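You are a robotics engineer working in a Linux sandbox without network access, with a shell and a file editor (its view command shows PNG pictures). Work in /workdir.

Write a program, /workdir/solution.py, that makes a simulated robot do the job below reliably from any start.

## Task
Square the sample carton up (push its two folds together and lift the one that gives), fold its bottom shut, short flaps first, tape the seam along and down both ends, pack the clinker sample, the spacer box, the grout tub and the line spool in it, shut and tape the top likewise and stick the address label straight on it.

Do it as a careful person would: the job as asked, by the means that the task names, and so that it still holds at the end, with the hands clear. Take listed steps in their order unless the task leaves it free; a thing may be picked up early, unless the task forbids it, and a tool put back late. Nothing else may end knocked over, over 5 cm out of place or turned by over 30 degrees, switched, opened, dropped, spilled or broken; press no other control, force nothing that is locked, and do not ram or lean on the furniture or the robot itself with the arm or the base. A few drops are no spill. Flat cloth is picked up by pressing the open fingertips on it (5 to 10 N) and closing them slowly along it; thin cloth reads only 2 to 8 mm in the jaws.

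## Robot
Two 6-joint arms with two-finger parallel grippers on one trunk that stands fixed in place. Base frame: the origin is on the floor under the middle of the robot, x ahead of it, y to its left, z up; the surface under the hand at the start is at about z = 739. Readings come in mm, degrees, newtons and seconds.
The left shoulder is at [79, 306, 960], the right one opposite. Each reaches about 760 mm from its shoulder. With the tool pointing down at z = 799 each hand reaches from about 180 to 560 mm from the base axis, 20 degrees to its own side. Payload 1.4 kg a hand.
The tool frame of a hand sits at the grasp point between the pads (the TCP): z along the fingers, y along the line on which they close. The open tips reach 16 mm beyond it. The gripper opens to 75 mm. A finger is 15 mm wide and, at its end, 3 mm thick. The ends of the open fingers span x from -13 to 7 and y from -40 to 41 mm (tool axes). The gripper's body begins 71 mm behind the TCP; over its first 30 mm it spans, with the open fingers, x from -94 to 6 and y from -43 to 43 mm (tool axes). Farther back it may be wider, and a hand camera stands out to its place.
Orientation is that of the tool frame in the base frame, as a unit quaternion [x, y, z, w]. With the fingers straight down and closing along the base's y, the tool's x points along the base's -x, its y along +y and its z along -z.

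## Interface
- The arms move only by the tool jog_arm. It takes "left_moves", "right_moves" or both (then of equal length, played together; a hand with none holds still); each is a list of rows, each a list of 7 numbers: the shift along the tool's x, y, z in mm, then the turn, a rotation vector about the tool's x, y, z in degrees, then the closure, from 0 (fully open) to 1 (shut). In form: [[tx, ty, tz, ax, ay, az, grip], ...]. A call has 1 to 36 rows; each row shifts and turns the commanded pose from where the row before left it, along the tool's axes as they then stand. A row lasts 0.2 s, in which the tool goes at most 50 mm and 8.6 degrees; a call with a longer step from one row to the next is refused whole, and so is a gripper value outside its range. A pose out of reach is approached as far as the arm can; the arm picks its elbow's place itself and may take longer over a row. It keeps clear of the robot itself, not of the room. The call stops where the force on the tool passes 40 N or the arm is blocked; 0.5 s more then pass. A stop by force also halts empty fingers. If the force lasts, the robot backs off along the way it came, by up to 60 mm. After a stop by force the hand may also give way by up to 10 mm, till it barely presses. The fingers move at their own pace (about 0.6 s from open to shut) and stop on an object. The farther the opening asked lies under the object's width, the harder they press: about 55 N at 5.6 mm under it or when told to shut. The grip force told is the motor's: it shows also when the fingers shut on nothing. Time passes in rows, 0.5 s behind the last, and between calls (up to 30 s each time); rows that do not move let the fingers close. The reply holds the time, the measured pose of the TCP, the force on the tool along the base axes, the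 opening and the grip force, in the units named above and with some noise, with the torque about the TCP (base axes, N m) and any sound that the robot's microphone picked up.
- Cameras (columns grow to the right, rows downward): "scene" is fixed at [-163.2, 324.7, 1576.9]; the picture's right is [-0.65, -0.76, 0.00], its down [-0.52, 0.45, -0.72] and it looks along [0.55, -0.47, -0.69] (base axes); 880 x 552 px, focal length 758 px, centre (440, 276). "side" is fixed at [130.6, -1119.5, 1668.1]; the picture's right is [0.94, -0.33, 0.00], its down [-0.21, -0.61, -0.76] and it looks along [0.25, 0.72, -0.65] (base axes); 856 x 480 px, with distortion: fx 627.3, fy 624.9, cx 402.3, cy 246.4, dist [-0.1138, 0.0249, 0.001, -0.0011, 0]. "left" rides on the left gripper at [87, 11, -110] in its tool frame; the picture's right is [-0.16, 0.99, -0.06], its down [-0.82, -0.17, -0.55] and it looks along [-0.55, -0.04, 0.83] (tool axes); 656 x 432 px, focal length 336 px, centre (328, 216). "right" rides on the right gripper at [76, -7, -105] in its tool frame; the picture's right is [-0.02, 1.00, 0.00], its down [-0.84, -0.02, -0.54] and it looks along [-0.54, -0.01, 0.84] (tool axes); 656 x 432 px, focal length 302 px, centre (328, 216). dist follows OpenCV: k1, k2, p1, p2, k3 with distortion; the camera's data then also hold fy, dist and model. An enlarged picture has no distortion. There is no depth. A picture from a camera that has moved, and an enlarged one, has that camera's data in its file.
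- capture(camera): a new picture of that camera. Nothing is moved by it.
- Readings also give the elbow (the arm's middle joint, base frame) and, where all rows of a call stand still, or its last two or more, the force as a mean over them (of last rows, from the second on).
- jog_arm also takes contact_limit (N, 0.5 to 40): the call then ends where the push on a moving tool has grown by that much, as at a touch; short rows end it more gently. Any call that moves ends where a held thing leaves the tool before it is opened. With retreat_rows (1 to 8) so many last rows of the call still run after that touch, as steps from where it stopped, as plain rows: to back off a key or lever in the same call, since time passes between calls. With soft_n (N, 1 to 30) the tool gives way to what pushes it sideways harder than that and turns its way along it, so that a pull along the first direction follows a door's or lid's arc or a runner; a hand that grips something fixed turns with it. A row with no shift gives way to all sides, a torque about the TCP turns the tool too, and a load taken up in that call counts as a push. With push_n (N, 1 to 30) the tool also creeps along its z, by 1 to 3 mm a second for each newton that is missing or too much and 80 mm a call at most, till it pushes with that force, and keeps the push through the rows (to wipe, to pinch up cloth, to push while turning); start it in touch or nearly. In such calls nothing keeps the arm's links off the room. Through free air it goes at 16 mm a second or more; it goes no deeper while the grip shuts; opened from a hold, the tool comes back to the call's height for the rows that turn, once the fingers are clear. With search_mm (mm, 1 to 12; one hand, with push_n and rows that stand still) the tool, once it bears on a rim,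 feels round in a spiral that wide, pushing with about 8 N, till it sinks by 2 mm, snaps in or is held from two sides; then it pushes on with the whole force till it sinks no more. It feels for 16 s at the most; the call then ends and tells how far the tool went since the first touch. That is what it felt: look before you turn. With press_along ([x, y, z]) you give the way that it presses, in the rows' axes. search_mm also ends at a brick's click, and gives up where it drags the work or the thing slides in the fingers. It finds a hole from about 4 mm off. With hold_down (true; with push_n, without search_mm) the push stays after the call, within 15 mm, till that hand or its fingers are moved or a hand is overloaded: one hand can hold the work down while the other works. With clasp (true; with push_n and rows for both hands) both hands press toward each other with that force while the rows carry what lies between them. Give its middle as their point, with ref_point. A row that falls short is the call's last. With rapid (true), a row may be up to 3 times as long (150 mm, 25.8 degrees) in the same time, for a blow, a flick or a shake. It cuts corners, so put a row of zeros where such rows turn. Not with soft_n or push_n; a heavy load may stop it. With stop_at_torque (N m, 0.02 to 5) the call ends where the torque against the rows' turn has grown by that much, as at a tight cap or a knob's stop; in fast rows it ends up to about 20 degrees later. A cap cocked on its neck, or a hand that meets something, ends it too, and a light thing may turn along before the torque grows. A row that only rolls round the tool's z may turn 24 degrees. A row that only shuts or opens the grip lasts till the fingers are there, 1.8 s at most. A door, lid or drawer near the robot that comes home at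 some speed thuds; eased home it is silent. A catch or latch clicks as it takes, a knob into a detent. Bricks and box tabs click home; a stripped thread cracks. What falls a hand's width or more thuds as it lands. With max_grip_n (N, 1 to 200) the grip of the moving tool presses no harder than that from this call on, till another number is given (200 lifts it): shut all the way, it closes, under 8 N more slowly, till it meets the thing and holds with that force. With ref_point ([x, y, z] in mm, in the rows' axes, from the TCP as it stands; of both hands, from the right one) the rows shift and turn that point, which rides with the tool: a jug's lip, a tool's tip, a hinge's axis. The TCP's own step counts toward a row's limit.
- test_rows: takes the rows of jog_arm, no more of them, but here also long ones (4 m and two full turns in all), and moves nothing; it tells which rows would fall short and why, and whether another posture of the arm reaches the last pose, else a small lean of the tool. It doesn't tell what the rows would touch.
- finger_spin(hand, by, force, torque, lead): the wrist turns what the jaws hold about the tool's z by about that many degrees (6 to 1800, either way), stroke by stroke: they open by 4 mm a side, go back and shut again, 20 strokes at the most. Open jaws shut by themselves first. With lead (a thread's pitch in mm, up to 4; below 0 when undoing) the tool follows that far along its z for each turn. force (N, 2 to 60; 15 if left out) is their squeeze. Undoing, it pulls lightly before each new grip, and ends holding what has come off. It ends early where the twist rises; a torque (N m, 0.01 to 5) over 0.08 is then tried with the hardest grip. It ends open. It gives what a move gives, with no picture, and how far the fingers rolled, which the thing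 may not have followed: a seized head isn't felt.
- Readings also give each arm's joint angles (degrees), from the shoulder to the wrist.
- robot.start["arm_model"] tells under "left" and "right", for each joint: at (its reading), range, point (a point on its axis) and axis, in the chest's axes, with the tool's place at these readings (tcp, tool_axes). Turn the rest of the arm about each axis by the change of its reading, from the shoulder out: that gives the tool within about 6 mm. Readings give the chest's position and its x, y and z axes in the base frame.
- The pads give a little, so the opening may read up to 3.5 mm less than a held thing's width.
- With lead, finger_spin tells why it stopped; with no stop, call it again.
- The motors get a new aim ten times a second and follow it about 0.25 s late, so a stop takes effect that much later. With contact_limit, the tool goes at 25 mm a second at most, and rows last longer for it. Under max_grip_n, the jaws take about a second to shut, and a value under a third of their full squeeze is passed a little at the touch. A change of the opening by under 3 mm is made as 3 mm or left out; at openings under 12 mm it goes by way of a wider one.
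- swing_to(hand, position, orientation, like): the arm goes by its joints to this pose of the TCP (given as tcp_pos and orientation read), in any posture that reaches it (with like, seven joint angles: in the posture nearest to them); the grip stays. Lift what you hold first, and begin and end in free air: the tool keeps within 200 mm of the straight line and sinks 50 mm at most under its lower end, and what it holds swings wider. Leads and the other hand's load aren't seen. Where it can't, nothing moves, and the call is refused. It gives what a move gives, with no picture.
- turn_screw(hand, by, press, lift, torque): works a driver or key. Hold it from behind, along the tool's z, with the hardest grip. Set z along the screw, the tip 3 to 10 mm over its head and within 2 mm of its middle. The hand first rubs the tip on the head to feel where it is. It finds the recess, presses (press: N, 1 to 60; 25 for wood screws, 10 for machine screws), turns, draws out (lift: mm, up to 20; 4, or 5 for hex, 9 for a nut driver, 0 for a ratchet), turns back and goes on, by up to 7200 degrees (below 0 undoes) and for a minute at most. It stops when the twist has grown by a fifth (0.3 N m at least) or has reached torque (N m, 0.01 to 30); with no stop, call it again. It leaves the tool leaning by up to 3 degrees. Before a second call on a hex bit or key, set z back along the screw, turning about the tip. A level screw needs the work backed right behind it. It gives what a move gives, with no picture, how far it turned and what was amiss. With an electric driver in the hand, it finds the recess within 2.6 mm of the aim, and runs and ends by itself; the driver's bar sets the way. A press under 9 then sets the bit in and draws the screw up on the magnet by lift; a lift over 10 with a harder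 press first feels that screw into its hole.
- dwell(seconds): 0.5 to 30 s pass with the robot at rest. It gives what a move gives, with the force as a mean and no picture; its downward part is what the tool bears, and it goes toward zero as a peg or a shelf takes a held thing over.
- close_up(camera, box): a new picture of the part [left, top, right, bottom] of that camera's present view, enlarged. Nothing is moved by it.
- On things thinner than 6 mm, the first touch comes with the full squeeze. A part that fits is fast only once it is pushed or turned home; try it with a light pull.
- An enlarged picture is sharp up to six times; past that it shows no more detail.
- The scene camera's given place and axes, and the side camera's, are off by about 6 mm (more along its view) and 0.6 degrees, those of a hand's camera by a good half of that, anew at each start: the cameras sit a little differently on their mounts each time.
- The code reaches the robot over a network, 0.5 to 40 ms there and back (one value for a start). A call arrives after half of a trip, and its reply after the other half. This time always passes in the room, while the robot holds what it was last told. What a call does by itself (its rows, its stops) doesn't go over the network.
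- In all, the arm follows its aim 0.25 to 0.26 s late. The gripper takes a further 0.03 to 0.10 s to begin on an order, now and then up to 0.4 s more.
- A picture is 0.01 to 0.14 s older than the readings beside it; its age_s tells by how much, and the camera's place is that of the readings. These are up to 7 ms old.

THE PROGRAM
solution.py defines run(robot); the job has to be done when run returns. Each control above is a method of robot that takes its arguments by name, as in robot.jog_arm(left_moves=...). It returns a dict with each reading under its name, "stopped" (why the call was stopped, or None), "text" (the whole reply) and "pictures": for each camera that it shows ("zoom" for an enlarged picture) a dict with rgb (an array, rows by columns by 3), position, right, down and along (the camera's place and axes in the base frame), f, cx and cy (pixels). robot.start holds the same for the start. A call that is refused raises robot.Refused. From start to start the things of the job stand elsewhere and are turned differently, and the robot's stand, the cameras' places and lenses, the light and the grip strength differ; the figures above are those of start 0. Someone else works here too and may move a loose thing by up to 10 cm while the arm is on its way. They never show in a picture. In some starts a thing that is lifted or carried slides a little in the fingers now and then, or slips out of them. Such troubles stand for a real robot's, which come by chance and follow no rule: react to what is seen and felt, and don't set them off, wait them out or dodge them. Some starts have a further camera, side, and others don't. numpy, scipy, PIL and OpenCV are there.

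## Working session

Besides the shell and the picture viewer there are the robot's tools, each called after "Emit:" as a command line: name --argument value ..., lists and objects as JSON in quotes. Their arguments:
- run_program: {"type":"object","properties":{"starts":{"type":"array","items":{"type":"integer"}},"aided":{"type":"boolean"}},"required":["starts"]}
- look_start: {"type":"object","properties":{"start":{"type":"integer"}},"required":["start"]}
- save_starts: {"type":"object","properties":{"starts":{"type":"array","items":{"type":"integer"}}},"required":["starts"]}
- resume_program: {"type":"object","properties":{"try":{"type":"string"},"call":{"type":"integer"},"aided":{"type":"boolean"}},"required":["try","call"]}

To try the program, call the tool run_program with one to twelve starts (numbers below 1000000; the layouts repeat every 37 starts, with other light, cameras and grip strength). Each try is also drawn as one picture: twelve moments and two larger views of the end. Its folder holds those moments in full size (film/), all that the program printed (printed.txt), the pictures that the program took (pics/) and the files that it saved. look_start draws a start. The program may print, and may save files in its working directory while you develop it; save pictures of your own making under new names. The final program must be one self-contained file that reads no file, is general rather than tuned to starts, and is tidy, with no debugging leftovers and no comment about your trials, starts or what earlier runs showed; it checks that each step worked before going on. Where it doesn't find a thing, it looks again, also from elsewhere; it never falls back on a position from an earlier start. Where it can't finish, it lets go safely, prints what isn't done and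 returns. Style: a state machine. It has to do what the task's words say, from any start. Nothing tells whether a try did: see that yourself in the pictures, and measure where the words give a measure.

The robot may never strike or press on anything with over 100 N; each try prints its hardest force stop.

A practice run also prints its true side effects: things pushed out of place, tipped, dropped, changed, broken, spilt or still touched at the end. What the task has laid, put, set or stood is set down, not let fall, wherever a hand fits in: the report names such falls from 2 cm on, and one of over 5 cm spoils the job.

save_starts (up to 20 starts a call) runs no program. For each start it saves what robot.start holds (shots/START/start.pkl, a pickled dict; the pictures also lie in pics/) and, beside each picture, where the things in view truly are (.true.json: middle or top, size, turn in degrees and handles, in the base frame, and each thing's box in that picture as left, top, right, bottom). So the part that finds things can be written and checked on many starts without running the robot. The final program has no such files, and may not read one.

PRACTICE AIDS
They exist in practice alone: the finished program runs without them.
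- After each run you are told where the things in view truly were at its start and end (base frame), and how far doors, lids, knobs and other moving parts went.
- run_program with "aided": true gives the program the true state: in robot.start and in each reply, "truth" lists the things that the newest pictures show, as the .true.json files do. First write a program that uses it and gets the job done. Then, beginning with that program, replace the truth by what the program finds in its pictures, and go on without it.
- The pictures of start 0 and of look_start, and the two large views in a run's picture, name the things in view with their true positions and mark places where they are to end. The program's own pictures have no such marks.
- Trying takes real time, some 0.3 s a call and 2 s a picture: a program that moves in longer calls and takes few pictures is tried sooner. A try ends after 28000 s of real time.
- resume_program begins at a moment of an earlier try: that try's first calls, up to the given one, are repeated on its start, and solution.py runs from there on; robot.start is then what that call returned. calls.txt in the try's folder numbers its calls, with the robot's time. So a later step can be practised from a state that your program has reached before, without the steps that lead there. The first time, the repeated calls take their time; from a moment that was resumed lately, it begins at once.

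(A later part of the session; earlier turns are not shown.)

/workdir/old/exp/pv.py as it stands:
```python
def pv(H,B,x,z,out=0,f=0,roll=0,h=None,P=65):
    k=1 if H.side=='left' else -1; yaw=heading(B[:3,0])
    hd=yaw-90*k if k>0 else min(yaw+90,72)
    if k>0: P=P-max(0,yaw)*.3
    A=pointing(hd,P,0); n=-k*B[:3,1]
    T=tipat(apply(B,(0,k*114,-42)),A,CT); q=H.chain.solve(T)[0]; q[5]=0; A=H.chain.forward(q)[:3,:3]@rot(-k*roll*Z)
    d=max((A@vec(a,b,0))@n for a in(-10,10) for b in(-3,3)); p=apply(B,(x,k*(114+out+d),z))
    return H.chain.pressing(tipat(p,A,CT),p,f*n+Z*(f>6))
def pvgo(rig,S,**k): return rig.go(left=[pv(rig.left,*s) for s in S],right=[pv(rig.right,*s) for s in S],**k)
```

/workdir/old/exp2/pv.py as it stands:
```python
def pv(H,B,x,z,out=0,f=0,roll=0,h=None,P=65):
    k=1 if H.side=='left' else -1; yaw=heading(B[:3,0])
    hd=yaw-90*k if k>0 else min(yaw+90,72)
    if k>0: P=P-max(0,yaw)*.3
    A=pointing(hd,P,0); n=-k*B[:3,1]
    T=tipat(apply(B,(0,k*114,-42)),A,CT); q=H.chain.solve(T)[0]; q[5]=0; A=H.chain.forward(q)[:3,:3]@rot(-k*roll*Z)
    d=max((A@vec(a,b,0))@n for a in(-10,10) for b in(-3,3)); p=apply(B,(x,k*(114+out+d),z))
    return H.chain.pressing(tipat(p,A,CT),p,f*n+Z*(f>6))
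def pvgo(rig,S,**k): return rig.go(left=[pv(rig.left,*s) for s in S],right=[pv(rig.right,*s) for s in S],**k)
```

```bash
cd /workdir && cat src/j_porter.py; cat exp/weak.py; cat exp/job.py
```

```text
# ---------------------------------------------------------------- carrying things

Handling = collections.namedtuple("Handling", "width squeeze weight centre balls grips turns leans")
Transfer = collections.namedtuple("Transfer", "name hand grip take put goal site margin")
Site = collections.namedtuple("Site", "places floor descent play enough", defaults=(0.0, (70 * Z, 20 * Z), 10.0, 14.0))
Site.__doc__ = """Where a thing may be set down: places (x, y, yaw), their height, the way down, the jaws' play, the room asked."""
LOADS = {"clinker sample": (30, 2.5), "grout tub": (12, 0.8), "line spool": (15, 0.5), "spacer box": (10, 0.5)}  # squeeze, weight
REST = {"left": pose((260, 400, 210), pointing(20)), "right": pose((210, -490, 210), pointing(-50))}
WORKING_GRIP = pose((-86, HANDLE[1], 28), pointing(0, 10, 180))


def outline(blocks, spacing=14):
    """Small balls along the edges of blocks."""
    points = np.vstack([apply(block.frame, edge_marks(block, spacing)[0] * block.half) for block in blocks])
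    return np.column_stack([points, np.ones(len(points))])


def handling(name, place):
    """How a thing is held; its centre, its balls and the grips (tool poses) are given from under its middle."""
    if name == GUN:
        grips = [WORKING_GRIP, *(pose((x, HANDLE[1], 28), pointing(0, tilt)) for x, tilt in ((-92, 30), (-86, 45), (-106, 15)))]
        return Handling(21, 200, 4.5, vec(-14, -10, 29), carried(pose(29 * Z), gun_balls()), grips, (0,), range(-25, 26, 5))
    width, height = place[-2:]
    tilts = (*sorted(range(-35, 36, 5), key=abs), 45, 55)
    grips = [pose((0, 0, max(height - 7, 22) + abs(tilt) / 9), pointing(0, tilt)) for tilt in tilts]
    return Handling(width, *LOADS[name], height / 2 * Z, outline(KINDS[name].shape(0, 0, 0, *place[3:])[:1]), grips,
                    range(0, 360, 15 if len(place) == 5 else 180), range(-10, 11, 5))


class Porter:
    """Takes loose things up and sets them down."""

    def __init__(self, rig, scene):
        self.rig, self.scene, self.under_way = rig, scene, None

    def stance(self, hand, name, grip, site):
        """The best tool pose for holding a thing by a grip at one of a site's places, that place, and its margin."""
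        how, blocks = handling(name, self.scene.places[name]), self.rig.obstacles("backdrop", name)

        def tools():
            for lean, place, turn in itertools.product(sorted(how.leans, key=abs), site.places, how.turns):
                yield placed(*place[:2], place[2] + turn, site.floor) @ about(grip[:3, 3], lean * X) @ grip, place, lean

        def score(option):
            tool, _, lean = option
            margin = hand.margin([tool, *(shifted(tool, up) for up in site.descent)], blocks, how.width + site.play)
            return min(margin, site.enough + 4) - abs(lean) * site.enough / 70

        (tool, place, _), margin = best_of(tools(), score, site.enough)
        return tool, place, margin

    def pick_up(self, hand, name, grip, place):
        return self.stance(hand, name, grip, Site([place], play=10.0))

    def plan(self, name, hands, site, grips=None):
        """The best way for one of the hands to bring a thing to a site."""
        place = self.scene.places[name]

        def transfers():
            for hand, grip in itertools.product(hands, grips or handling(name, place).grips):
                take, _, first = self.pick_up(hand, name, grip, place)
                put, goal, second = self.stance(hand, name, grip, site) if first > -3 else (None, None, first)
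                yield Transfer(name, hand, grip, take, put, goal, site, min(first, second))

        return best_of(transfers(), lambda transfer: transfer.margin, site.enough)[0]

    def approach(self, name, planner):
        """Bring a hand over a thing, look again, and plan anew for as long as the thing turns out to lie elsewhere."""
        for _ in range(4):
            transfer, before = planner(), self.scene.places[name]
            if transfer.margin < -3:
                raise Trouble(f"no hand can get at the {name}")
            hand = transfer.hand
            hand.travel(shifted(transfer.take, 70 * Z), 75)
            hand.settle()
            if self.scene.locate(name, hand) < 6:
                now = self.scene.places[name]
                turn = wrap(now[2] - before[2], 180) if len(KINDS[name].yaws) > 1 else 0
                take = placed(*now[:2], turn) @ inverse(placed(*before[:2], 0)) @ transfer.take
                if gap(hand.tool, take)[0] > 80:
                    hand.travel(shifted(take, 70 * Z))
                return transfer._replace(take=take)
        raise Trouble(f"the {name} does not stay in its place")

    def take(self, transfer):
        """Lift a thing and return the transfer as it then stands: leaning fingers may hold it level, by two opposite edges."""
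        name, hand, grip, tool = transfer[:4]
        how, slant = handling(name, self.scene.places[name]), abs(tool[2, 1])
        hand.jaws = opening = min(75, how.width + 18 + 30 * slant)
        hand.move(shifted(tool, 45 * Z), step=8)
        hand.settle()
        hand.move(tool, step=10)
        hand.settle()
        hand.grip(0, how.squeeze, hold=3)
        if not -7 < hand.width - how.width < 7 + 20 * slant:
            hand.grip(opening)
            hand.move(shifted(tool, 70 * Z), step=15)
            raise Trouble(f"the {hand.side} hand did not get the {name}")
        if hand.width - how.width > 5:
            grip = inverse(placed(*self.scene.places[name][:3])) @ tool
            put, goal, _ = self.stance(hand, name, grip, transfer.site)
            transfer = transfer._replace(grip=grip, put=put, goal=goal)
        del self.rig.things[name]
        self.under_way = transfer
        self.hold(name, hand, grip)
        hand.move(shifted(tool, 70 * Z), step=12)
        return transfer

    def hold(self, name, hand, grip):
        how = handling(name, self.scene.places[name])
        hand.carry(carried(inverse(grip), how.balls), how.weight, apply(inverse(grip), how.centre))

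    def true_grip(self, transfer):
        """The grip as the cameras show it, for a thing may slide in the fingers."""
        name, hand, grip = transfer[:3]
        blocks, tool = KINDS[name].shape(0, 0, 0, *self.scene.places[name][3:]), hand.tool

        def slid(*slip):
            return grip @ pose(slip[:3], rot(slip[3:]))

        hand.carry()
        views = self.scene.glance((tool @ inverse(grip))[:3, 3], 200)
        slip, quality = fit(lambda *slip: [block.moved(tool @ inverse(slid(*slip))) for block in blocks],
                            np.zeros(6), (6, 1, 4, 0.5, 4, 0.5), views, self.rig.obstacles("bench", "backdrop"))
        seen_slip(self, name, slip, quality, views, [block.moved(tool @ inverse(slid(*slip))) for block in blocks], hand, grip)
        grip = slid(*slip) if quality > 0.3 else grip
        self.hold(name, hand, grip)
        return grip

    def put(self, transfer, slack=16):
        """Set a thing down and let go, unless it comes to rest more than the slack above its place."""
        name, hand, site = transfer.name, transfer.hand, transfer.site
        load = carried(transfer.put, hand.load)
        tool = shifted(transfer.put, (site.floor - 1 - (load[:, 2] - load[:, 3]).min()) * Z)
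        way = [shifted(tool, up) for up in site.descent]
        hand.travel(way[0], step=25)
        for stop in way[1:]:
            hand.move(stop, step=15)
            hand.settle()
        hand.move(tool, step=6, hold=1)
        if hand.tool[2, 3] > tool[2, 3] + slack:
            raise Trouble(f"something is in the way of the {name}")
        hand.carry()
        hand.move(tool, step=5)
        hand.grip(hand.width + 11, hold=2)
        self.scene.note(name, (*transfer.goal[:3], *self.scene.places[name][3:]), site.floor)
        self.under_way = None
        hand.move(*way[::-1], step=15)

    def break_off(self):
        """Put a thing that is under way back where it lay, or look for it if it has slipped out."""
        transfer = self.under_way
        name, hand, place = transfer.name, transfer.hand, self.scene.places[transfer.name]
        if hand.width > handling(name, place).width - 8:
            self.put(transfer._replace(put=transfer.take, goal=place, site=Site([place])), 42)
            return
        self.under_way = None
        hand.carry()
        below = hand.tool @ inverse(transfer.grip)
        self.scene.note(name, (*below[:2, 3], heading(below[:, 0]), *place[3:]))
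        self.scene.locate(name, hand)

    def bring(self, name, hands, site):
        def planner():
            transfer = self.plan(name, hands, site)
            transfer.hand.other.travel(REST[transfer.hand.other.side])
            return transfer

        transfer = self.take(self.approach(name, planner))
        self.put(transfer)
        return transfer.hand

    def free_places(self, name, places, keep_out):
        """Those of the places (x, y, yaw) where a thing lies on the bench, clear of other things and of some balls."""
        sizes, others = self.scene.places[name][3:], self.rig.obstacles("bench", "backdrop", name)
        balls, on_bench = handling(name, self.scene.places[name]).balls, inverse(self.scene.edge)
        known = carried(on_bench, outline(self.rig.obstacles("bench", "backdrop")))[:, 1]
        for room, place in itertools.product((20, 9), places):
            there = carried(placed(*place), balls)
            inward, along = carried(on_bench, there).T[:2]
            if 10 < inward.min() and inward.max() < 350 and known.min() < along.min() and along.max() < known.max() + 10:
                way_down = np.vstack([there + (0, 0, up, 0) for up in (0, 25, 50, 75)])
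                if block_clearance(way_down, others) > room and block_clearance(keep_out, KINDS[name].shape(*place, *sizes)) > 10:
                    yield place

_fp=fold_push
def fold_push(hand,folds,axes,harder=1,start=2):
    legs=_fp(hand,folds,axes,harder,start); n=min(4,2+int(hand.rig.robot.start['right_tcp_pos'][1]%6))
    legs['over']=legs['over'][:n]; legs['leave']=legs['leave'][4-n:]
    return legs

# ---- dev logging
STOP=None; STRICT=False; GAUGE=[np.eye(4)]; LAST={}; NPIC=[0]
def oracle(T):
    P={k[14:]:v for k,v in T.items() if k.startswith('sample carton ')}
    th=[P[k]['now'] if k!='back wall' else 180-P[k]['now'] for k in P if k.endswith('wall')]
    th=th[0] if th else LAST.get('th',90); LAST['th']=th
    d=vec(sin(th),-cos(th),0); n=vec(cos(th),sin(th),0)
    W={'left':(110*Y+2*n,-n),'right':(-110*Y-2*n,n),'front':(-80*d-2*X,X),'back':(80*d+2*X,-X)}
    m,w=[],[]
    if 'sample carton' in T: m+=[W['front'][0]]; w+=[T['sample carton']['centre']]
    for k,v in P.items():
        k=k.split()
        if k[0]=='inside': continue
        c,inw=W[k[0]]
        if k[1]=='wall': m+=[c,c+60*Z]; w+=[v['centre'],np.array(v['centre'])+60*np.array(v['axis'])]
        else:
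            e=Z if k[1]=='bottom' else -Z; pv=c+e*(46.5 if k[0] in SIDES else 50.5); f=v['now']
            m+=[pv,pv+40*(e*cos(f)+inw*sin(f)),pv+60*np.cross(e,inw)]; w+=[v['pivot'],v['centre'],np.array(v['pivot'])+60*np.array(v['axis'])]
    if len(m)<3: return None,th,{}
    m,w=np.array(m),np.array(w,float); A=Rotation.align_vectors(w-w.mean(0),m-m.mean(0))[0].as_matrix()
    return GAUGE[0]@pose(w.mean(0)-A@m.mean(0),A),th,{k[:-5]:v['now'] for k,v in P.items() if k.endswith('flap')}
def true_place(n):
    t=TRUTH.get({'tape gun':'red tape gun','spare roll':'spare tape roll','label feeder':'address label'}.get(n,n))
    if t is None: return np.zeros(3)
    p=vec(*t['centre']); yaw=t['yaw']
    if n=='tape gun': p=np.array(t['handles'][0])+rot(yaw*Z)@vec(128,24,0)
    if n in('sample carton','label feeder'): yaw+=90
    return vec(*apply(GAUGE[0],p)[:2],yaw+heading(GAUGE[0][:3,0]))
def fresh(job):
    for k in [k for k in TRUTH if k.startswith('sample carton')]: del TRUTH[k]
def true_carton(job):
    B,th,F=oracle(TRUTH)
    if B is None: return None,'unseen'
    c=job.scene.carton; names=[w+' bottom' for w in ('left','right','front','back')]
    if c.sealed: B=B@pose(axes=rot(180*Y)); names=[w+' top' for w in ('left','right','back','front')]
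    D=inverse(c.frame)@B
    return B,f"d{I(D[:3,3])}{I(turn_of(D))} W{th:.0f} F "+' '.join('%.0f'%F[n] if n in F else '?' for n in names)
def probe(job,tag,pic=False):
    if OFFLINE or not TRUTH: return
    rig=job.rig; fresh(job); v=rig.close_ups(job.scene.carton.frame[:3,3],230) if pic else rig.see('scene'); B,s=true_carton(job)
    if pic: shot(tag,[cv2.resize(w.rgb,(400,400*w.rgb.shape[0]//w.rgb.shape[1])) for w in v][:1])
    c=job.scene.carton.frame if B is None else B
    H=[f"{h.side[0].upper()}{I(apply(inverse(c)@h.tool,TIP))}f{I(h.force@c[:3,:3])}w{h.width:.1f}" for h in rig.hands if norm(h.tool[:3,3]-c[:3,3])<290]
    if job.porter.under_way and job.porter.under_way.name==GUN:
        G=inverse(c)@rig.right.tool@inverse(shifted(LAST.get('grip',WORKING_GRIP),-29*Z)); H=H[:1]+['roller'+I(apply(G,ROLLER)),'lean %.0f'%atan2(-G[1,0],-G[2,0]),'f'+I(rig.right.force@c[:3,:3])]
    if s==LAST.get('s'): s=''
    else: LAST['s']=s
    print(' ',rig.robot._n,tag,s,*H,rig.heard[LAST.get('h',0):]); LAST['h']=len(rig.heard)
def shot(tag,ims):
    NPIC[0]+=1; sheet(ims,'p%02d_%s.png'%(NPIC[0],tag),len(ims))
def wrap_method(cls,name):
    def deco(f):
        old=getattr(cls,name); new=functools.wraps(old)(lambda *a,**k:f(old,*a,**k)); setattr(cls,name,new)
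    return deco
@wrap_method(Scene,'track')
def _(old,self,*a,**k):
    fresh(JOB); ok=old(self,*a,**k); c=self.carton
    print(' ',self.rig.robot._n,'track',I(c.place),'W%.0f'%c.corner,I(c.flaps),'q%.2f'%self.quality,'| true',true_carton(JOB)[1] if TRUTH else '')
    shot('track',[overlay(v,c.blocks(),260) for v in self.views]); save('p%02d'%NPIC[0],dict(views=self.views,carton=c,truth=dict(TRUTH),gauge=GAUGE[0],things=self.rig.things))
    return ok
@wrap_method(Scene,'find')
def _(old,self,name,views,*a):
    first=name not in self.places; was=self.places.get(name); ok=old(self,name,views,*a)
    if (not first or not ok) and not(len(a)>1 and (not ok or norm(self.places[name][:2]-was[:2])<9)):
        e=self.places[name][:3]-true_place(name) if TRUTH and ok else np.zeros(3); e[2]=wrap(e[2],180)*(len(KINDS[name].yaws)>1)
        print(' ',self.rig.robot._n,'find',name,I(self.places.get(name,[])[:3]),'q%.2f'%self.quality,'err',I(e))
        if not ok or norm(e)>5: NPIC[0]+=1; save('f%02d'%NPIC[0],dict(views=views,name=name,places=self.places,edge=self.edge,things=self.rig.things,truth=dict(TRUTH),gauge=GAUGE[0]))
    return ok
@wrap_method(Porter,'put')
def _(old,self,t):
    old(self,t)
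    if t.site.floor and TRUTH and not OFFLINE:
        TRUTH.pop(t.name,0); self.rig.see(t.hand.side); u=TRUTH.get(t.name); c=self.scene.carton
        print('  put',t.name,'m%d'%t.margin,u and I(apply(inverse(c.frame)@GAUGE[0],u['centre']))+' yaw %d'%wrap(u['yaw']-c.place[2]+90,180))
class Halt(Exception): pass
def staged(name):
    @wrap_method(Job,name)
    def _(old,self):
        if name==STOP or (name+'2'==STOP and self.scene.carton.sealed): raise Halt
        print(self.rig.robot._n,name.upper())
        try: out=old(self)
        except Trouble as t:
            import traceback; print('  at','>'.join(f.name for f in traceback.extract_tb(t.__traceback__) if f.name not in('run','_','<lambda>','move','<genexpr>')))
            if OFFLINE or STRICT: print(t); raise Halt(t)
            if self.scene.carton: probe(self,'trouble',True)
            raise
        if name=='survey' and TRUTH and not OFFLINE:
            N=[n for n in (*LOADS,CARTON,FEEDER,'spare roll') if n in self.scene.places and (n!='spare roll' or 'spare tape roll' in TRUTH)]
            a=np.array([[*true_place(n)[:2],0] for n in N]); b=np.array([[*self.scene.places[n][:2],0] for n in N]); a0,b0=a-a.mean(0),b-b.mean(0)
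            A=rot(atan2(np.cross(a0,b0)[:,2].sum(),(a0*b0).sum())*Z); GAUGE[0]=pose(b.mean(0)-A@a.mean(0)-TRUTH['spacer box']['foot_top_z'][0]*Z,A)
            print('  gauge',I(b.mean(0)-a.mean(0)),'%.1f'%heading(A[:,0]),'resid %.1f'%np.abs(a0@A.T-b0).max(),'W',self.work_place,list(self.rig.fixed))
        return out
for _n in 'true_up spread recover realign hold_shut survey clear draw square stand ready_gun fold_short fold_long tape lay_gun tip_over pack peel_label stick_label tidy'.split():
    if hasattr(Job,_n): staged(_n)
def run(robot):
    global JOB
    JOB=Job(robot)
    try: JOB.run()
    except Halt as h:
        if OFFLINE and h.args: raise h.args[0]

_tr=[None]
@wrap_method(Rig,'jog')
def _(old,self,rows,options):
    try: return old(self,rows,options)
    finally:
        if not OFFLINE:
            if _tr[0] is None: _tr[0]=open('trace.txt','w')
            f=sys._getframe(); N=[]
            while f: N+=[f.f_code.co_name]*(f.f_code.co_name not in('_','<lambda>','run','move','<module>')); f=f.f_back
            s=''; T={t['name']:t for t in self.last}; c=JOB.scene.carton; B=np.eye(4)
            if c is not None:
                B=c.frame
                if any(k.startswith('sample carton') for k in T):
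                    fresh(JOB); TRUTH.update(T); s=true_carton(JOB)[1]
            H=[f"{h.side[0].upper()}{I(apply(inverse(B)@h.tool,TIP))}e{I((h.tool-p[-1][1].tool)[:3,3]@B[:3,:3])}f{I(h.force@B[:3,:3])}w{h.width:.1f}" for h,p in rows.items()]
            builtins.print(self.robot._n-1,'<'.join(N[:2]),*H,s,self.heard[LAST.get('t',0):],'|',*[I(h.joints)+I(h.model.solve(p[-1][0])[0]) for h,p in rows.items()],file=_tr[0],flush=True); LAST['t']=len(self.heard)
def seen_slip(porter,name,slip,q,views,blocks,hand,grip):
    t=TRUTH.get({'tape gun':'red tape gun'}.get(name,name)); s=''; LAST['grip']=grip@pose(slip[:3],rot(slip[3:]))
    if t: s=I(apply(grip@inverse(hand.tool)@GAUGE[0],t['centre']))+''.join(I(apply(grip@inverse(hand.tool)@GAUGE[0],h)) for h in t.get('handles',[]))
    print('  slip',name,I(slip),'q%.2f'%q,'true centre',s); shot('slip',[overlay(v,blocks,260) for v in views])
@wrap_method(Scene,'tape_shows')
def _(old,self):
    if OFFLINE: return True,True
    if sys._getframe(2).f_code.co_name=='read_flaps': return old(self)
    f=lambda c:'-' if c is None else str(min(9,int(c*40)))
    print('  tape',*(''.join(f(self.contrast((0,y,z),45*X,np.sign(y)*Y)) for z in range(45,-20,-5)) for y in (END+3,-END-3)),old(self)); return old(self)

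def seen_label(scene,expected,miss,q,blocks):
    t=TRUTH.get('address label'); s=t and I(apply(inverse(expected)@GAUGE[0],t['centre']))+' yaw %d tilt %s'%(wrap(t['yaw']+heading(GAUGE[0][:3,0])-scene.carton.place[2],180),t.get('tilt'))
    print('  label',I(miss),'q%.2f'%q,'true',s); shot('label',[overlay(v,blocks,260) for v in scene.views])
def seen_push(job,excess):
    if OFFLINE or not TRUTH or not STOP: return
    fresh(job); job.rig.see('scene'); builtins.print('  push f%.0f W%.1f x%.0f'%(norm(job.right.force[:2]),oracle(TRUTH)[1],excess),file=_tr[0],flush=True)
```

```bash
cd /workdir && sed -i 's/^def _(old,self,t):$/def _(old,self,t,*a):/; s/^    old(self,t)$/    old(self,t,*a)/' exp/job.py && cat src/d_rig.py
```

```text
# ---------------------------------------------------------------- motion

Aim = collections.namedtuple("Aim", "tool give")


def as_aim(target):
    return target if isinstance(target, Aim) else Aim(target, np.zeros(6))


def whole(legs):
    return [aim for leg in legs.values() for aim in leg]


class Hand:
    """One arm. Its targets are true tool poses, or aims that also exert a force."""

    FRICTION = vec(0.15, 0.3, 0.22, 0.2, 0.27, 0.25)

    def __init__(self, rig, side, start):
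        self.rig, self.side, self.way = rig, side, 1 if side == "left" else -1
        self.model, self.chain = (Chain(start["arm_model"][side], vec(*start["chest position"])) for _ in range(2))
        self.chain.base = pose(-BENCH_HEIGHT * Z)
        self.take(start)
        self.camera = inverse(self.read) @ camera_pose(start["pictures"][side])
        self.mount = np.eye(4)
        self.jaws = self.width
        self.load, self.weight, self.load_centre = np.zeros((0, 4)), 0.0, np.zeros(3)
        self.start_from_here()

    def take(self, reply):
        self.read = pose(reply[self.side + "_tcp_pos"], Rotation.from_quat(reply[self.side + "_orientation"]).as_matrix())
        self.joints = np.array(reply[self.side + "_joint angles"])[Chain.USED]
        self.force = np.array(reply.get(self.side + "_mean force", reply[self.side + "_wrist_force"]))
        self.width = reply[self.side + "_gripper_width"]

    def start_from_here(self):
        self.command, self.aim, self.lead = self.read, Aim(self.tool, -self.sag(self.tool)), np.zeros(6)

    def carry(self, balls=(), weight=0.0, centre=(0, 0, 0)):
        """Tell what the hand holds: its balls, its weight and where that acts, in the tool frame."""
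        tool, give = self.aim.tool, self.aim.give + self.sag(self.aim.tool)
        self.load, self.weight, self.load_centre = np.reshape(balls, (-1, 4)), weight, centre
        self.aim = Aim(tool, give - self.sag(tool))

    def sag(self, tool):
        return self.pushing(tool, apply(tool, self.load_centre), self.weight * Z).give if self.weight else np.zeros(6)

    @property
    def other(self):
        return self.rig.right if self is self.rig.left else self.rig.left

    @property
    def tool(self):
        """Where the tool truly is."""
        return self.chain.forward(self.joints + self.chain.droop(self.joints))

    def bearing(self, point):
        """The heading from the arm's foot to a point."""
        return heading(point - apply(self.chain.base, self.chain.foot))

    def shape(self, width=None):
        lens = self.camera[:3, 3] - 7 * self.camera[:3, 2]
        width = max(self.width, self.jaws) if width is None else width
        return np.vstack([[(*lens, 17)], string_of_balls(lens, vec(5, 0, -115), 7, 8)[2:], hand_balls(round(width)), self.load])

    def body(self):
        return self.chain.balls(self.joints, self.shape())

    def pushing(self, tool, point, force):
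        return Aim(tool, self.chain.give(self.chain.solve(tool)[0], point, force))

    def lag(self, spot, way):
        """How far a spot of the hand stays behind its aim along a way, and the force that would take it there."""
        point = apply(self.aim.tool, spot)
        distance = (point - apply(self.tool, spot)) @ way
        return distance, distance / (1000 * np.radians(self.pushing(self.aim.tool, point, way).give) ** 2 @ Chain.STIFFNESS)

    def readings_for(self, tool):
        joints, spare = self.chain.solve(tool)
        if spare < -8:
            raise Trouble(f"the {self.side} hand cannot reach {tool[:3, 3].round()}")
        return joints - self.chain.droop(joints)

    def command_for(self, joints, aim):
        low, high = self.model.range.T
        joints = joints + aim.give + self.sag(aim.tool)
        return self.model.forward(np.clip(joints, np.maximum(low + 1, vec(-180, -180, 22, -180, 0, -180)), high - 1))

    def rows_to(self, aim, count):
        """Rows (command, aim, lead) to an aim; each joint is led on by as much as its friction holds it back."""
        start, out = self.aim, []
        before = self.readings_for(start.tool)
        for share in np.linspace(0, 1, count + 1)[1:]:
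            self.aim = Aim(blend(start.tool, aim.tool, share), start.give + share * (aim.give - start.give))
            joints = self.readings_for(self.aim.tool)
            self.lead = np.clip(self.lead + joints - before,
                                np.minimum(self.lead, -self.FRICTION), np.maximum(self.lead, self.FRICTION))
            out.append((self.command_for(joints + self.lead, self.aim), self.aim, self.lead))
            before = joints
        return out

    def steps(self, commands):
        """The robot's rows that lead through these commands."""
        steps = [inverse(a) @ b for a, b in zip([self.command, *commands], commands)]
        return [np.round([*step[:3, 3], *turn_of(step), np.clip(1 - self.jaws / 75, 0, 1)], 7).tolist() for step in steps]

    def move(self, *targets, **how):
        return self.rig.move({self: targets}, **how)

    def settle(self):
        """In free air, take out the error that friction has left."""
        for gain in (1.0, 0.8):
            error = gap(self.tool, self.aim.tool)[0]
            if error < 1.8:
                break
            self.lead = self.lead + gain * min(1, 10 / error) * (self.readings_for(self.aim.tool) - self.joints)
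            self.move(self.aim, hold=1)

    def grip(self, width, force=200.0, hold=1):
        self.jaws = width
        return self.move(self.aim, hold=hold, max_grip_n=force)

    def clearance(self, joints, blocks=None, width=None):
        """Room around the arm in one posture or a stack of them."""
        balls = self.chain.balls(joints, self.shape(width))
        return np.minimum(block_clearance(balls, self.rig.obstacles() if blocks is None else blocks),
                          block_clearance(balls[..., :-3, :], trunk(self.chain.base)) - 15)

    def margin(self, targets, blocks=None, width=None):
        """How well the arm can take all these poses: its least room in mm, a degree to a joint's end counting as 3."""
        postures, least = [], math.inf
        for target in targets:
            joints, spare = self.chain.solve(as_aim(target).tool)
            if spare < 0:
                return spare - 100
            postures.append(joints)
            least = min(least, 3 * spare)
        return min(least, self.clearance(np.array(postures), blocks, width).min())

    def choose(self, ways, purpose, width=0, beside=()):
        """The first way (name of a leg: its targets) of working on the carton that the arm can take well.

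        Beside are targets that the other hand has to go through while this one presses.
        """
        blocks = self.rig.obstacles("backdrop", CARTON)

        def score(legs):
            margin = self.margin(whole(legs), blocks, width)
            if beside and margin > -3:
                margin = min(margin, ball_clearance(self.sweep(legs["press"], width), self.other.sweep(beside)) - 12)
            if beside and margin > -3 and self.rig.arms_meet(self, legs["press"][-1:], beside):
                margin = -math.inf
            return margin

        return choose(ways, score, purpose)

    def sweep(self, targets, width=None):
        """The balls that the arm fills at all of these targets."""
        return np.vstack(self.chain.balls([self.chain.solve(as_aim(target).tool)[0] for target in targets], self.shape(width)))

    def free_room(self, berth, joints):
        """Room around the arm, with so many times the berth given to the other one."""
        return np.minimum(self.clearance(joints), ball_clearance(self.chain.balls(joints, self.shape()), self.other.body()) / berth)

    def travel(self, target, jaws=None, step=35.0):
        """Go to a pose round all known obstacles; a swing on the spot then rids the command of the rows' summed errors."""
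        tool = as_aim(target).tool
        if jaws is not None:
            self.jaws = jaws
        self.lead = np.clip(self.lead, -self.FRICTION, self.FRICTION)
        for margin, berth in ((30, 1.8), (30, 3), (12, 3.5), (12, 7), (12, 1)):
            ends = (self.chain.solve(end)[0] for end in (self.aim.tool, tool))
            way = route(self.chain, *ends, functools.partial(self.free_room, berth), margin)
            if way is not None:
                with contextlib.suppress(Hindrance):
                    self.move(*self.chain.forward(way[:-1]), tool, step=step)
                    break
        else:
            raise Trouble(f"the {self.side} hand finds no free way to {tool[:3, 3].round()}")
        with contextlib.suppress(Trouble):
            self.rig.call("swing_to", hand=self.side, position=self.command[:3, 3].tolist(),
                          orientation=Rotation.from_matrix(self.command[:3, :3]).as_quat().tolist(),
                          like=np.insert(self.joints, 2, 0).tolist())

    def reach(self, targets, jaws):
        """Travel to the first target and go on straight, coming to rest exactly on the last."""
        self.travel(targets[0], jaws)
        self.move(*targets[1:], step=12)
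        self.settle()

    def leave(self, targets, step=12):
        """Draw back from the carton, and make sure that it does not come along."""
        self.move(*targets, step=step, hold=1)
        if gap(self.tool, self.aim.tool)[0] > 14:
            raise Trouble(f"the {self.side} hand is caught")

    def back_off(self):
        """Stop pressing, let go of a flap and draw back into free air."""
        self.move(self.tool, step=10)
        if self.jaws == 0 and self.width > 1.2 and not len(self.load):
            self.grip(24, hold=2)
        ways = [shifted(self.aim.tool, up * Z - back * self.aim.tool[:3, 2])
                for back, up in ((60, 20), (45, 45), (0, 70), (60, 0), (25, 10), (0, 25))]
        if self.clearance(self.joints) < 25:
            self.move(choose(ways, lambda way: self.margin([way]), "draw back", least=-60), step=10)


class Rig:
    """Both arms, the cameras and the things (name: blocks) that the arms have to keep off."""

    def __init__(self, robot):
        self.robot = robot
        self.left, self.right = self.hands = [Hand(self, side, robot.start) for side in SIDES]
        self.fixed = {name: View(name, picture, shifted(camera_pose(picture), -BENCH_HEIGHT * Z), [])
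                      for name, picture in robot.start["pictures"].items() if name not in SIDES}
        self.things = {}

    def obstacles(self, *but):
        return [block for name, blocks in self.things.items() if name not in but for block in blocks]

    def call(self, control, **arguments):
        try:
            reply = getattr(self.robot, control)(**arguments)
        except self.robot.Refused as refusal:
            raise Trouble(f"{control} was refused: {refusal}") from None
        for hand in self.hands:
            if hand.side + "_tcp_pos" in reply:
                hand.take(reply)
        return reply

    def move(self, paths, step=35.0, turn=7.0, hold=0, **options):
        """Lead one hand or both (hand: targets) straight from target to target, in step; tell what was heard."""
        before = {hand: (hand.aim, hand.lead) for hand in paths}
        rows = {hand: [] for hand in paths}
        try:
            for targets in zip(*paths.values()):
                aims = dict(zip(paths, map(as_aim, targets)))
                gaps = [gap(*(hand.command_for(hand.readings_for(a.tool), a) for a in (hand.aim, aim)))
                        for hand, aim in aims.items()]
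                count = max(1, *(math.ceil(max(way / step, angle / turn)) for way, angle in gaps))
                for hand, aim in aims.items():
                    rows[hand] += hand.rows_to(aim, count)
        finally:
            for hand in paths:
                hand.aim, hand.lead = before[hand]
        rows = {hand: part + part[-1:] * hold for hand, part in rows.items()}
        return "".join(self.jog({hand: part[first:first + 36] for hand, part in rows.items()}, options)
                       for first in range(0, len(rows[hand]), 36))

    def arms_meet(self, hand, first, then):
        """Whether the arms would meet if a hand went through some targets and the other one then through its own."""
        paths = {hand: first + first[-1:] * len(then), hand.other: [hand.other.aim] * len(first) + then}
        moves = {hand.side + "_moves": hand.steps([hand.command_for(hand.readings_for(aim.tool), aim) for aim in path])
                 for hand, path in paths.items()}
        return "other arm" in self.call("test_rows", **moves)["text"]

    def jog(self, rows, options):
        moves = {hand.side + "_moves": hand.steps([row[0] for row in part]) for hand, part in rows.items()}
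        verdict = self.call("test_rows", **moves)["text"]
        if "fall short" in verdict:
            raise Hindrance(verdict)
        reply = self.call("jog_arm", **moves, **options)
        stop = reply["stopped"] or next((key for key in reply if "out of reach" in key), None)
        for hand, part in rows.items():
            hand.command, hand.aim, hand.lead = part[-1]
            if stop:
                hand.start_from_here()
        if stop:
            raise Trouble(stop)
        return str(reply.get("heard", ""))

    def view_of(self, camera, picture):
        if camera in SIDES:
            hand = self.hands[SIDES.index(camera)]
            correction = hand.tool @ hand.mount @ inverse(hand.model.forward(hand.joints))
        else:
            correction = self.fixed[camera].frame @ inverse(self.fixed[camera].told)
        return View(camera, picture, correction @ camera_pose(picture), [hand.body() for hand in self.hands])

    def see(self, camera):
        return self.view_of(camera, self.call("capture", camera=camera)["pictures"][camera])

    def close_ups(self, centre, radius):
        """Enlarged pictures of a ball of space from the fixed cameras."""
        views = []
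        for camera, whole in self.fixed.items():
            middle, reach, size = whole.project(centre), radius / whole.scale(centre), whole.rgb.shape[1::-1]
            box = np.clip([middle - reach, middle + reach], 0, size).astype(int)
            if (box[1] - box[0]).min() > max(16, 0.6 * reach):
                reply = self.call("close_up", camera=camera, box=box.ravel().tolist())
                views.append(self.view_of(camera, reply["pictures"]["zoom"]))
        return views
```

```bash
cd /workdir && for s in 23 24 26 31; do echo == $s; grep -B7 -m1 'at fold_long' runs/092_start$s/log.txt | cut -c1-170; done; echo == 29;  grep -B12 -m1 'at tape' runs/092_start29/log.txt | cut -c1-170;  echo == 25;  grep -B28 -A14 -m1 'at tape' runs/092_start25/log.txt | cut -c1-190
```

```text
== 23
430 READY_GUN
430 FOLD_SHORT
  453 pressed d(2 -4 1)(0 0 2) W87 F 126 69 -8 -8 R(-31 46 17)f(0 0 4)w34.3 
  467 track (490 -196 36) W88 (72 70 -8 -9) q0.51 | true d(-1 -1 1)(0 0 0) W88 F 70 69 -8 -8
467 READY_GUN
467 FOLD_SHORT
467 FOLD_LONG
  at fold_long>choose>choose
== 24
540 READY_GUN
540 FOLD_SHORT
  563 pressed d(3 -3 1)(0 0 2) W87 F 127 69 -9 -8 R(-32 46 15)f(1 0 4)w33.7 
  577 track (488 -200 37) W88 (71 71 -8 -8) q0.53 | true d(0 -1 1)(0 0 0) W88 F 71 69 -9 -8
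577 READY_GUN
577 FOLD_SHORT
577 FOLD_LONG
  at fold_long>choose>choose
== 26
531 READY_GUN
531 FOLD_SHORT
  554 pressed d(4 -3 2)(0 0 2) W87 F 126 70 -8 -8 R(-33 45 16)f(0 0 3)w33.9 
  568 track (491 -201 37) W88 (71 71 -8 -9) q0.52 | true d(0 1 2)(0 0 0) W88 F 70 70 -8 -8
568 READY_GUN
568 FOLD_SHORT
568 FOLD_LONG
  at fold_long>choose>choose
== 31
509 READY_GUN
509 FOLD_SHORT
  532 pressed d(3 -3 1)(0 0 1) W87 F 128 70 -7 -8 R(-32 46 16)f(1 0 4)w33.7 
  546 track (491 -200 36) W88 (72 71 -7 -10) q0.50 | true d(0 0 1)(0 0 0) W88 F 71 70 -7 -8
546 READY_GUN
546 FOLD_SHORT
546 FOLD_LONG
  at fold_long>choose>choose
== 29
  627 back d(-3 1 1)(0 0 0) W88 F 88 89 -8 76 L(31 76 60)f(0 -4 4)w2.5 R(38 -66 65)f(1 -1 6)w0.0 
  645 front d(-4 1 1)(0 0 -1) W88 F 90 90 75 90 L(-29 73 62)f(-1 -2 5)w2.5 R(40 -65 52)f(0 -1 13)w0.0 
  654 both d(-4 1 1)(0 0 -1) W88 F 89 90 76 86 L(-28 74 61)f(0 -3 3)w2.8 R(4 -67 78)f(0 1 9)w44.4 
  659 out d(-4 11 1)(0 0 -3) W92 F 89 90 82 64 L(-21 118 83)f(0 -2 -1)w23.7 R(5 -73 72)f(0 0 5)w44.6 
  662 shut d(-4 11 1)(0 0 -4) W92 F 90 90 90 72 L(-20 118 82)f(1 0 1)w23.7 R(4 -74 60)f(0 0 21)w44.2 
662 HOLD_SHUT
  666 track (470 -224 29) W87 (90 90 90 90) q0.44 | true d(1 8 1)(0 0 -1) W92 F 90 90 90 72
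  687 track (472 -220 28) W87 (90 90 92 91) q0.39 | true d(-3 6 1)(0 0 0) W92 F 90 90 90 90
687 TAPE
  699 find tape gun (511 -588 28) q0.63 err (2 4 0)
  722 track (471 -221 28) W87 (90 90 90 90) q0.38 | true d(-2 6 1)(0 0 0) W92 F 90 90 90 90
  slip tape gun (-2 0 5 0 0 -1) q0.57 true centre (-34 -10 34)(-128 -26 35)
  at tape>choose>choose
== 25
  488 back d(0 0 2)(0 0 0) W88 F 88 89 -9 76 L(30 76 59)f(0 -1 4)w2.7 R(37 -66 65)f(-4 3 4)w0.0 
  506 front d(-4 1 2)(0 0 -1) W88 F 90 90 75 90 L(-30 75 61)f(0 -2 5)w2.7 R(42 -65 49)f(1 0 11)w0.0 
  513 both d(-4 1 2)(0 0 -1) W88 F 89 90 76 86 L(-29 75 60)f(0 -2 4)w2.7 R(4 -68 75)f(1 -1 9)w44.5 
  518 out d(-2 6 2)(0 0 -3) W92 F 89 89 78 61 L(-19 122 82)f(0 -1 -1)w23.6 R(4 -73 73)f(0 0 5)w44.5 
  521 shut d(-4 6 2)(0 0 -3) W92 F 90 90 90 72 L(-18 123 81)f(0 -1 -1)w23.6 R(4 -76 56)f(2 -2 20)w44.1 
521 HOLD_SHUT
  525 track (482 -197 33) W93 (90 90 90 90) q0.45 | true d(-1 0 2)(0 0 0) W92 F 90 90 90 72
  546 track (481 -197 33) W93 (90 90 91 90) q0.45 | true d(-1 -1 2)(0 0 0) W92 F 90 90 90 90
546 TAPE
  552 find tape gun (483 -454 37) q0.69 err (0 2 -1)
  573 track (481 -198 33) W93 (90 90 90 90) q0.45 | true d(0 0 2)(0 0 0) W92 F 90 90 90 90
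  slip tape gun (-2 0 3 0 0 0) q0.47 true centre (-35 -10 30)(-129 -28 31)
  591 stick d(0 0 2)(0 0 0) W92 F 90 90 90 90 L(4 59 47)f(1 0 19)w48.6 roller(0 -121 0) lean -31 f(1 -6 -4) r
  621 edge lag 48 d(0 125 2)(0 0 -17) W92 F 90 90 90 90 L(79 -7 48)f(1 1 17)w0.0 roller(-21 -56 78) lean 66 f(1 -8 -3) rrrsnap
  624 edge lag 39 d(7 131 2)(0 0 -19) W92 F 90 90 90 90 L(78 -8 48)f(0 2 18)w0.0 roller(-21 -55 78) lean 65 f(1 -8 -1) 
  627 edge lag 29 d(10 136 2)(0 0 -23) W92 F 90 90 90 90 L(77 -8 48)f(-1 3 17)w0.0 roller(-16 -50 77) lean 63 f(1 -8 -2) 
  632 end lag 46  L(78 -8 48)f(0 2 16)w0.0 roller(-11 -71 46) lean 70 f(0 1 8) 
  635 end lag 46  L(78 -8 48)f(0 2 16)w0.0 roller(-11 -71 46) lean 70 f(-1 1 8) 
  638 end lag 45  L(78 -8 48)f(0 2 16)w0.0 roller(-11 -71 46) lean 70 f(-1 1 8) 
  643 cut  L(78 -8 48)f(-1 3 16)w0.0 roller(-8 -88 35) lean 61 f(1 -3 9) 
  646 cut  L(78 -8 48)f(-1 3 17)w0.0 roller(-11 -105 25) lean 55 f(1 -5 8) 
  649 cut  L(78 -8 48)f(-1 2 16)w0.0 roller(-10 -106 22) lean 51 f(0 -3 9) 
  652 cut  L(78 -8 48)f(0 4 17)w0.0 roller(-11 -107 22) lean 49 f(1 -5 7) 
  655 cut  L(78 -8 48)f(0 5 17)w0.0 roller(-12 -108 21) lean 46 f(1 -5 5) 
  658 cut  L(77 -8 48)f(-1 4 17)w0.0 roller(-14 -109 20) lean 43 f(1 -6 5) 
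  661 cut  L(77 -8 48)f(-1 2 17)w0.0 roller(-15 -110 23) lean 41 f(2 -5 3) 
  699 track (413 -70 6) W93 (90 90 90 90) q0.49 | true d(1 0 2)(0 0 0) W92 F 90 90 90 90
  tape 0000000000000 9999999999000 (True, False, True)
  at tape
  701 trouble d(1 0 2)(0 0 0) W92 F 90 90 90 90 
Trouble in trying to shut and tape the bottom: the tape does not lie along the seam and down both ends
701 RECOVER
  717 track (413 -69 6) W92 (92 91 92 92) q0.46 | true d(0 0 2)(0 0 0) W92 F 90 90 90 90
717 READY_GUN
717 FOLD_SHORT
717 HOLD_SHUT
  721 track (413 -70 6) W92 (90 90 91 92) q0.48 | true d(1 0 2)(0 0 0) W92 F 90 90 90 90
  744 track (416 -71 6) W92 (90 90 91 91) q0.43 | true d(0 0 2)(0 0 0) W92 F 90 90 90 90
744 TAPE
  750 find tape gun (544 -412 36) q0.64 err (1 3 -1)
  756 find tape gun (544 -412 37) q0.62 err (1 3 -1)
  775 track (417 -69 6) W92 (90 90 90 90) q0.46 | true d(-1 -2 2)(0 0 0) W92 F 90 90 90 90
  slip tape gun (-2 0 0 0 2 0) q0.52 true centre (-35 -10 26)(-128 -27 30)
```

```bash
cd /workdir && awk '$1>=586 && $1<=622' runs/092_start25/trace.txt | cut -d'|' -f1 | cut -c1-200; ls runs/092_start25/film | head -20; cat tools/tr.sh; cat tools/pv.py
```

```text
587 <genexpr><tape R(20 -262 153)e(0 0 1)f(3 -4 -4)w21.7 d(0 0 2)(0 0 0) W92 F 90 90 90 90  
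589 <genexpr><tape R(22 -246 152)e(1 3 0)f(1 -6 -4)w21.7 d(0 0 2)(0 0 0) W92 F 90 90 90 90 r 
592 <genexpr><tape R(19 -126 254)e(-1 -6 -8)f(0 -1 -4)w21.7 d(0 0 2)(0 0 0) W92 F 90 90 90 90 rrrsnap 
594 <genexpr><tape R(15 -98 244)e(-5 -46 -15)f(0 -5 -4)w22.0 d(0 0 2)(0 0 0) W92 F 90 90 90 90  
596 <genexpr><leave L(1 127 106)e(0 1 -2)f(0 -3 1)w48.6 d(1 115 2)(0 0 -12) W92 F 90 90 90 90  
598 <genexpr><travel L(75 92 91)e(-1 0 1)f(-3 4 0)w0.0 d(1 116 2)(0 0 -12) W92 F 90 90 90 90  
601 <genexpr><reach L(76 91 71)e(0 0 3)f(1 -1 1)w0.0 d(1 116 2)(0 0 -12) W92 F 90 90 90 90  
603 <genexpr><settle L(76 92 66)e(0 1 -2)f(0 1 0)w0.0 d(1 116 2)(0 0 -12) W92 F 90 90 90 90  
605 <genexpr><settle L(76 91 65)e(0 0 -3)f(0 -1 1)w0.0 d(1 116 2)(0 0 -12) W92 F 90 90 90 90  
607 <genexpr><tape L(76 91 60)e(0 0 0)f(-1 1 1)w0.0 d(1 116 2)(0 0 -12) W92 F 90 90 90 90  
609 <genexpr><tape L(76 92 54)e(0 0 -6)f(2 -1 7)w0.0 d(1 116 2)(0 0 -12) W92 F 90 90 90 90  
611 <genexpr><tape L(75 91 52)e(-1 0 -9)f(-1 1 11)w0.0 d(1 116 2)(0 0 -12) W92 F 90 90 90 90  
613 <genexpr><tape L(78 92 50)e(2 1 -10)f(-2 0 18)w0.0 d(1 116 2)(0 0 -12) W92 F 90 90 90 90  
615 <genexpr><tape R(9 151 199)e(-11 -33 -22)f(-1 -5 0)w21.7 d(1 116 2)(0 0 -12) W92 F 90 90 90 90  
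617 <genexpr><tape R(13 220 182)e(-7 -29 -9)f(-1 -5 1)w21.7 d(1 116 2)(0 0 -12) W92 F 90 90 90 90  
619 <genexpr><tape_end R(12 238 184)e(-8 -35 -8)f(-1 -7 -3)w21.7 d(0 125 2)(0 0 -17) W92 F 90 90 90 90  
622 <genexpr><tape_end R(13 246 187)e(-7 -28 -5)f(-2 -8 -1)w21.7 d(7 131 2)(0 0 -19) W92 F 90 90 90 90  
00_0s.png
01_51s.png
02_111s.png
03_248s.png
04_355s.png
05_520s.png
06_605s.png
07_668s.png
08_715s.png
09_730s.png
10_735s.png
11_868s.png
#!/bin/bash
# tr.sh start from to [j]: trace lines of the last run of a start
cd /workdir; d=$(ls -d runs/*_start$1 | tail -1); awk -v a=$2 -v b=$3 '$1>=a && $1<=b' $d/trace.txt | (if [ -z "$4" ]; then cut -d'|' -f1; else cat; fi) | sed 's/ -0\b/ 0/g; s/w0\.0//g; s/ F [0? ]\{7\} / /; s/\(w[0-9][0-9]\)\.[0-9]/\1/g'
# pv.py START [index=-1] [size]: views of a saved track without overlay -> tmp/m.jpg
import sys,glob; sys.path[:0]=['/workdir']
from solution import *
r=sorted(glob.glob('runs/*_start'+sys.argv[1]) if '_' not in sys.argv[1] else ['runs/'+sys.argv[1]])[-1]; d=load(sorted(glob.glob(r+'/p*.pkl'))[int((sys.argv+[-1])[2])]); s=int((sys.argv+[400]*2)[3])
sheet([overlay(v,d['carton'].blocks(),s,1.05,[Block(v.frame,(9,9,9))]) for v in d['views'] if len(sys.argv)<5 or v.camera in sys.argv[4:]],'tmp/m.jpg',len(sys.argv[4:]) or len(d['views']))
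```

```bash
cd /workdir && grep -B14 -A3 -m1 'at tape>put' runs/092_start32/log.txt | cut -c1-190; tail -8 runs/092_start32/trace.txt | cut -c1-220; echo; grep -B12 -A8 -m1 'at tip_over' runs/092_start33/log.txt | cut -c1-190
```

```text
  1157 track (470 -227 35) W90 (90 90 90 90) q0.42 | true d(0 0 -1)(0 0 0) W91 F 90 90 90 82
  1180 track (468 -229 34) W90 (90 90 91 93) q0.42 | true d(2 1 -1)(0 0 0) W91 F 90 90 90 90
1180 TAPE
  1192 find tape gun (575 -551 22) q0.67 err (2 1 -1)
  1202 find tape gun (575 -551 22) q0.66 err (2 2 -1)
  1223 track (471 -223 34) W90 (90 90 90 90) q0.40 | true d(-3 -3 -1)(0 0 0) W91 F 90 90 90 90
  slip tape gun (-2 0 2 0 0 0) q0.46 true centre (-36 -9 31)(-129 -28 32)
  1235 stick d(-3 -3 -1)(0 0 0) W91 F 90 90 90 90 L(-3 67 48)f(-1 2 21)w48.6 roller(3 -121 2) lean -30 f(0 -7 -4) r
  1261 edge lag -5  L(71 89 49)f(1 -1 17)w0.0 roller(5 133 60) lean 57 f(1 -1 -3) rrrrrrrrrr
  1264 end lag 6  L(71 89 49)f(1 -1 16)w0.0 roller(-2 122 10) lean 59 f(1 4 -3) rr
  1267 end lag -1  L(71 89 49)f(1 0 15)w0.0 roller(-4 122 3) lean 58 f(1 3 -4) 
  1270 cut  L(71 89 49)f(1 0 16)w0.0 roller(-5 122 -7) lean 49 f(1 1 -4) 
  1273 cut  L(71 89 49)f(1 0 16)w0.0 roller(-4 121 -13) lean 42 f(0 3 -3) 
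  1276 cut  L(71 89 49)f(0 -1 15)w0.0 roller(2 123 -11) lean 39 f(0 3 -2) snap
  at tape>put
  1296 trouble d(-3 -3 -2)(0 0 0) W91 F ? 90 90 ? roller(2 -411 3) lean 103 f(1 -4 2) 
Trouble in trying to shut and tape the top: something is in the way of the tape gun
1296 RECOVER
1284 <genexpr><travel R(-173 -340 40)e(3 -1 7)f(1 -4 -5)w21.8 d(-3 -3 -1)(0 0 0) W91 F ? 90 90 90  | (-40 60 47 67 81 113)(-40 59 46 66 77 114)
1286 <genexpr><travel R(-186 -340 30)e(2 -1 6)f(1 -3 -4)w21.8 d(-3 -3 -1)(0 0 0) W91 F ? 90 90 90  | (-41 62 46 69 82 117)(-41 61 44 68 79 117)
1289 <genexpr><put R(-187 -343 -22)e(1 -3 5)f(-1 5 -3)w21.8 d(-3 -3 -2)(0 0 0) W91 F ? 90 90 ?  | (-41 65 51 61 82 117)(-41 64 51 59 79 117)
1291 <genexpr><settle R(-188 -339 -28)e(0 1 -2)f(-1 6 -4)w21.8 d(-3 -3 -2)(0 0 0) W91 F ? 90 90 ?  | (-41 65 52 60 82 117)(-41 64 51 59 79 117)
1293 <genexpr><put R(-180 -343 -26)e(7 -3 20)f(1 -4 2)w21.8 d(-3 -3 -2)(0 0 0) W91 F ? 90 90 ?  | (-41 65 52 58 80 117)(-41 66 52 56 79 117)
1297 <genexpr><back_off R(-180 -344 -24)e(0 0 2)f(1 -6 -6)w21.8 d(-3 -3 -2)(0 0 0) W91 F ? 90 90 ?  | (-41 65 53 58 80 117)(-41 63 52 57 76 117)
1299 <genexpr><back_off R(-190 -341 34)e(3 -1 1)f(0 2 -4)w21.8 d(-3 -3 -1)(0 0 0) W91 F ? 90 90 90  | (-42 60 49 67 79 116)(-42 57 48 66 76 116)
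1301 <genexpr><back_off L(176 635 138)e(0 0 0)f(0 0 1)w0.0 d(-3 -3 -1)(0 0 0) W91 F ? 90 90 90  | (-25 0 112 70 91 -6)(-25 0 112 71 91 -7)

  830 stick d(-2 -2 1)(0 0 1) W92 F 90 90 90 90 L(2 59 50)f(1 1 19)w48.6 roller(2 -122 3) lean -30 f(0 -6 -4) r
  856 edge lag -6 d(-2 -2 1)(0 0 1) W92 F 90 ? 90 90 L(79 95 51)f(0 1 16)w0.0 roller(3 133 59) lean 57 f(0 -1 -4) rrrrrrrrrrr
  859 end lag 4  L(79 95 51)f(0 0 15)w0.0 roller(-1 121 5) lean 58 f(0 3 -4) rr
  862 cut  L(79 95 51)f(1 1 16)w0.0 roller(0 120 -4) lean 49 f(-1 3 -4) 
  865 cut  L(79 95 51)f(0 0 15)w0.0 roller(2 121 -8) lean 42 f(-1 2 -4) snap
  905 track (443 -243 28) W92 (90 90 90 90) q0.39 | true d(0 -2 1)(0 0 0) W92 F 90 90 90 90
  tape 9999999999421 ------------- (True, True, True)
905 TIP_OVER
  922 clasp d(1 1 1)(0 0 0) W92 F 90 90 90 90 L(-77 77 50)f(0 6 0)w75.0 R(-80 -80 43)f(0 -8 0)w75.0 
  925 roll d(47 20 0)(-1 63 7) W92 F 90 90 90 90 L(-72 80 31)f(-5 7 3)w75.0 R(-74 -76 25)f(-11 -8 3)w75.0 
  928 leave d(41 27 2)(-2 62 3) W92 F 90 90 90 90 L(-68 103 35)f(1 0 -1)w74.7 R(-80 -104 -11)f(1 0 0)w74.7 
  940 track (438 -221 28) W92 (0 0 0 0) q0.20 | true d(48 2 -35)(3 -28 -1) W92 F 1 2 2 1
  at tip_over>inspect>follow
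  942 trouble d(48 2 -35)(3 -28 -1) W92 F 1 2 2 1 
Trouble in trying to pack the grout tub: the carton is not as expected
942 RECOVER
  958 track (438 -221 28) W92 (0 0 0 0) q0.19 | true d(48 2 -35)(3 -28 -1) W92 F 1 2 2 1
  at recover>inspect>follow
  960 trouble  
Trouble in trying to pack the grout tub: the carton is not as expected
960 RECOVER
```

```bash
cd /workdir && ls runs/092_start25/ | tr '\n' ' '; sed -n 585,597p runs/092_start25/calls.txt | cut -c1-200; tail -30 runs/092_start25/printed.txt | cut -c1-250
```

```text
calls.txt film film.png log.txt p01.pkl p01_track.png p02.pkl p02_track.png p03.pkl p03_track.png p04.pkl p04_track.png p05.pkl p05_track.png p06.pkl p06_track.png p07.pkl p07_track.png p08.pkl p08_track.png p09.pkl p09_track.png p10.pkl p10_track.png p11_slip.png p12.pkl p12_track.png p13_trouble.png p14.pkl p14_track.png p15.pkl p15_track.png p16.pkl p16_track.png p17.pkl p17_track.png p18_slip.png p19_trouble.png pics printed.txt solution.py trace.txt 585 663.6 s test_rows
586 663.6 s test_rows
587 664.9 s jog_arm
588 665.0 s test_rows
589 668.1 s jog_arm
590 668.1 s capture
591 668.2 s test_rows
592 675.9 s jog_arm
593 675.9 s test_rows
594 679.4 s jog_arm
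595 679.5 s test_rows
596 685.0 s jog_arm
597 685.6 s test_rows
```

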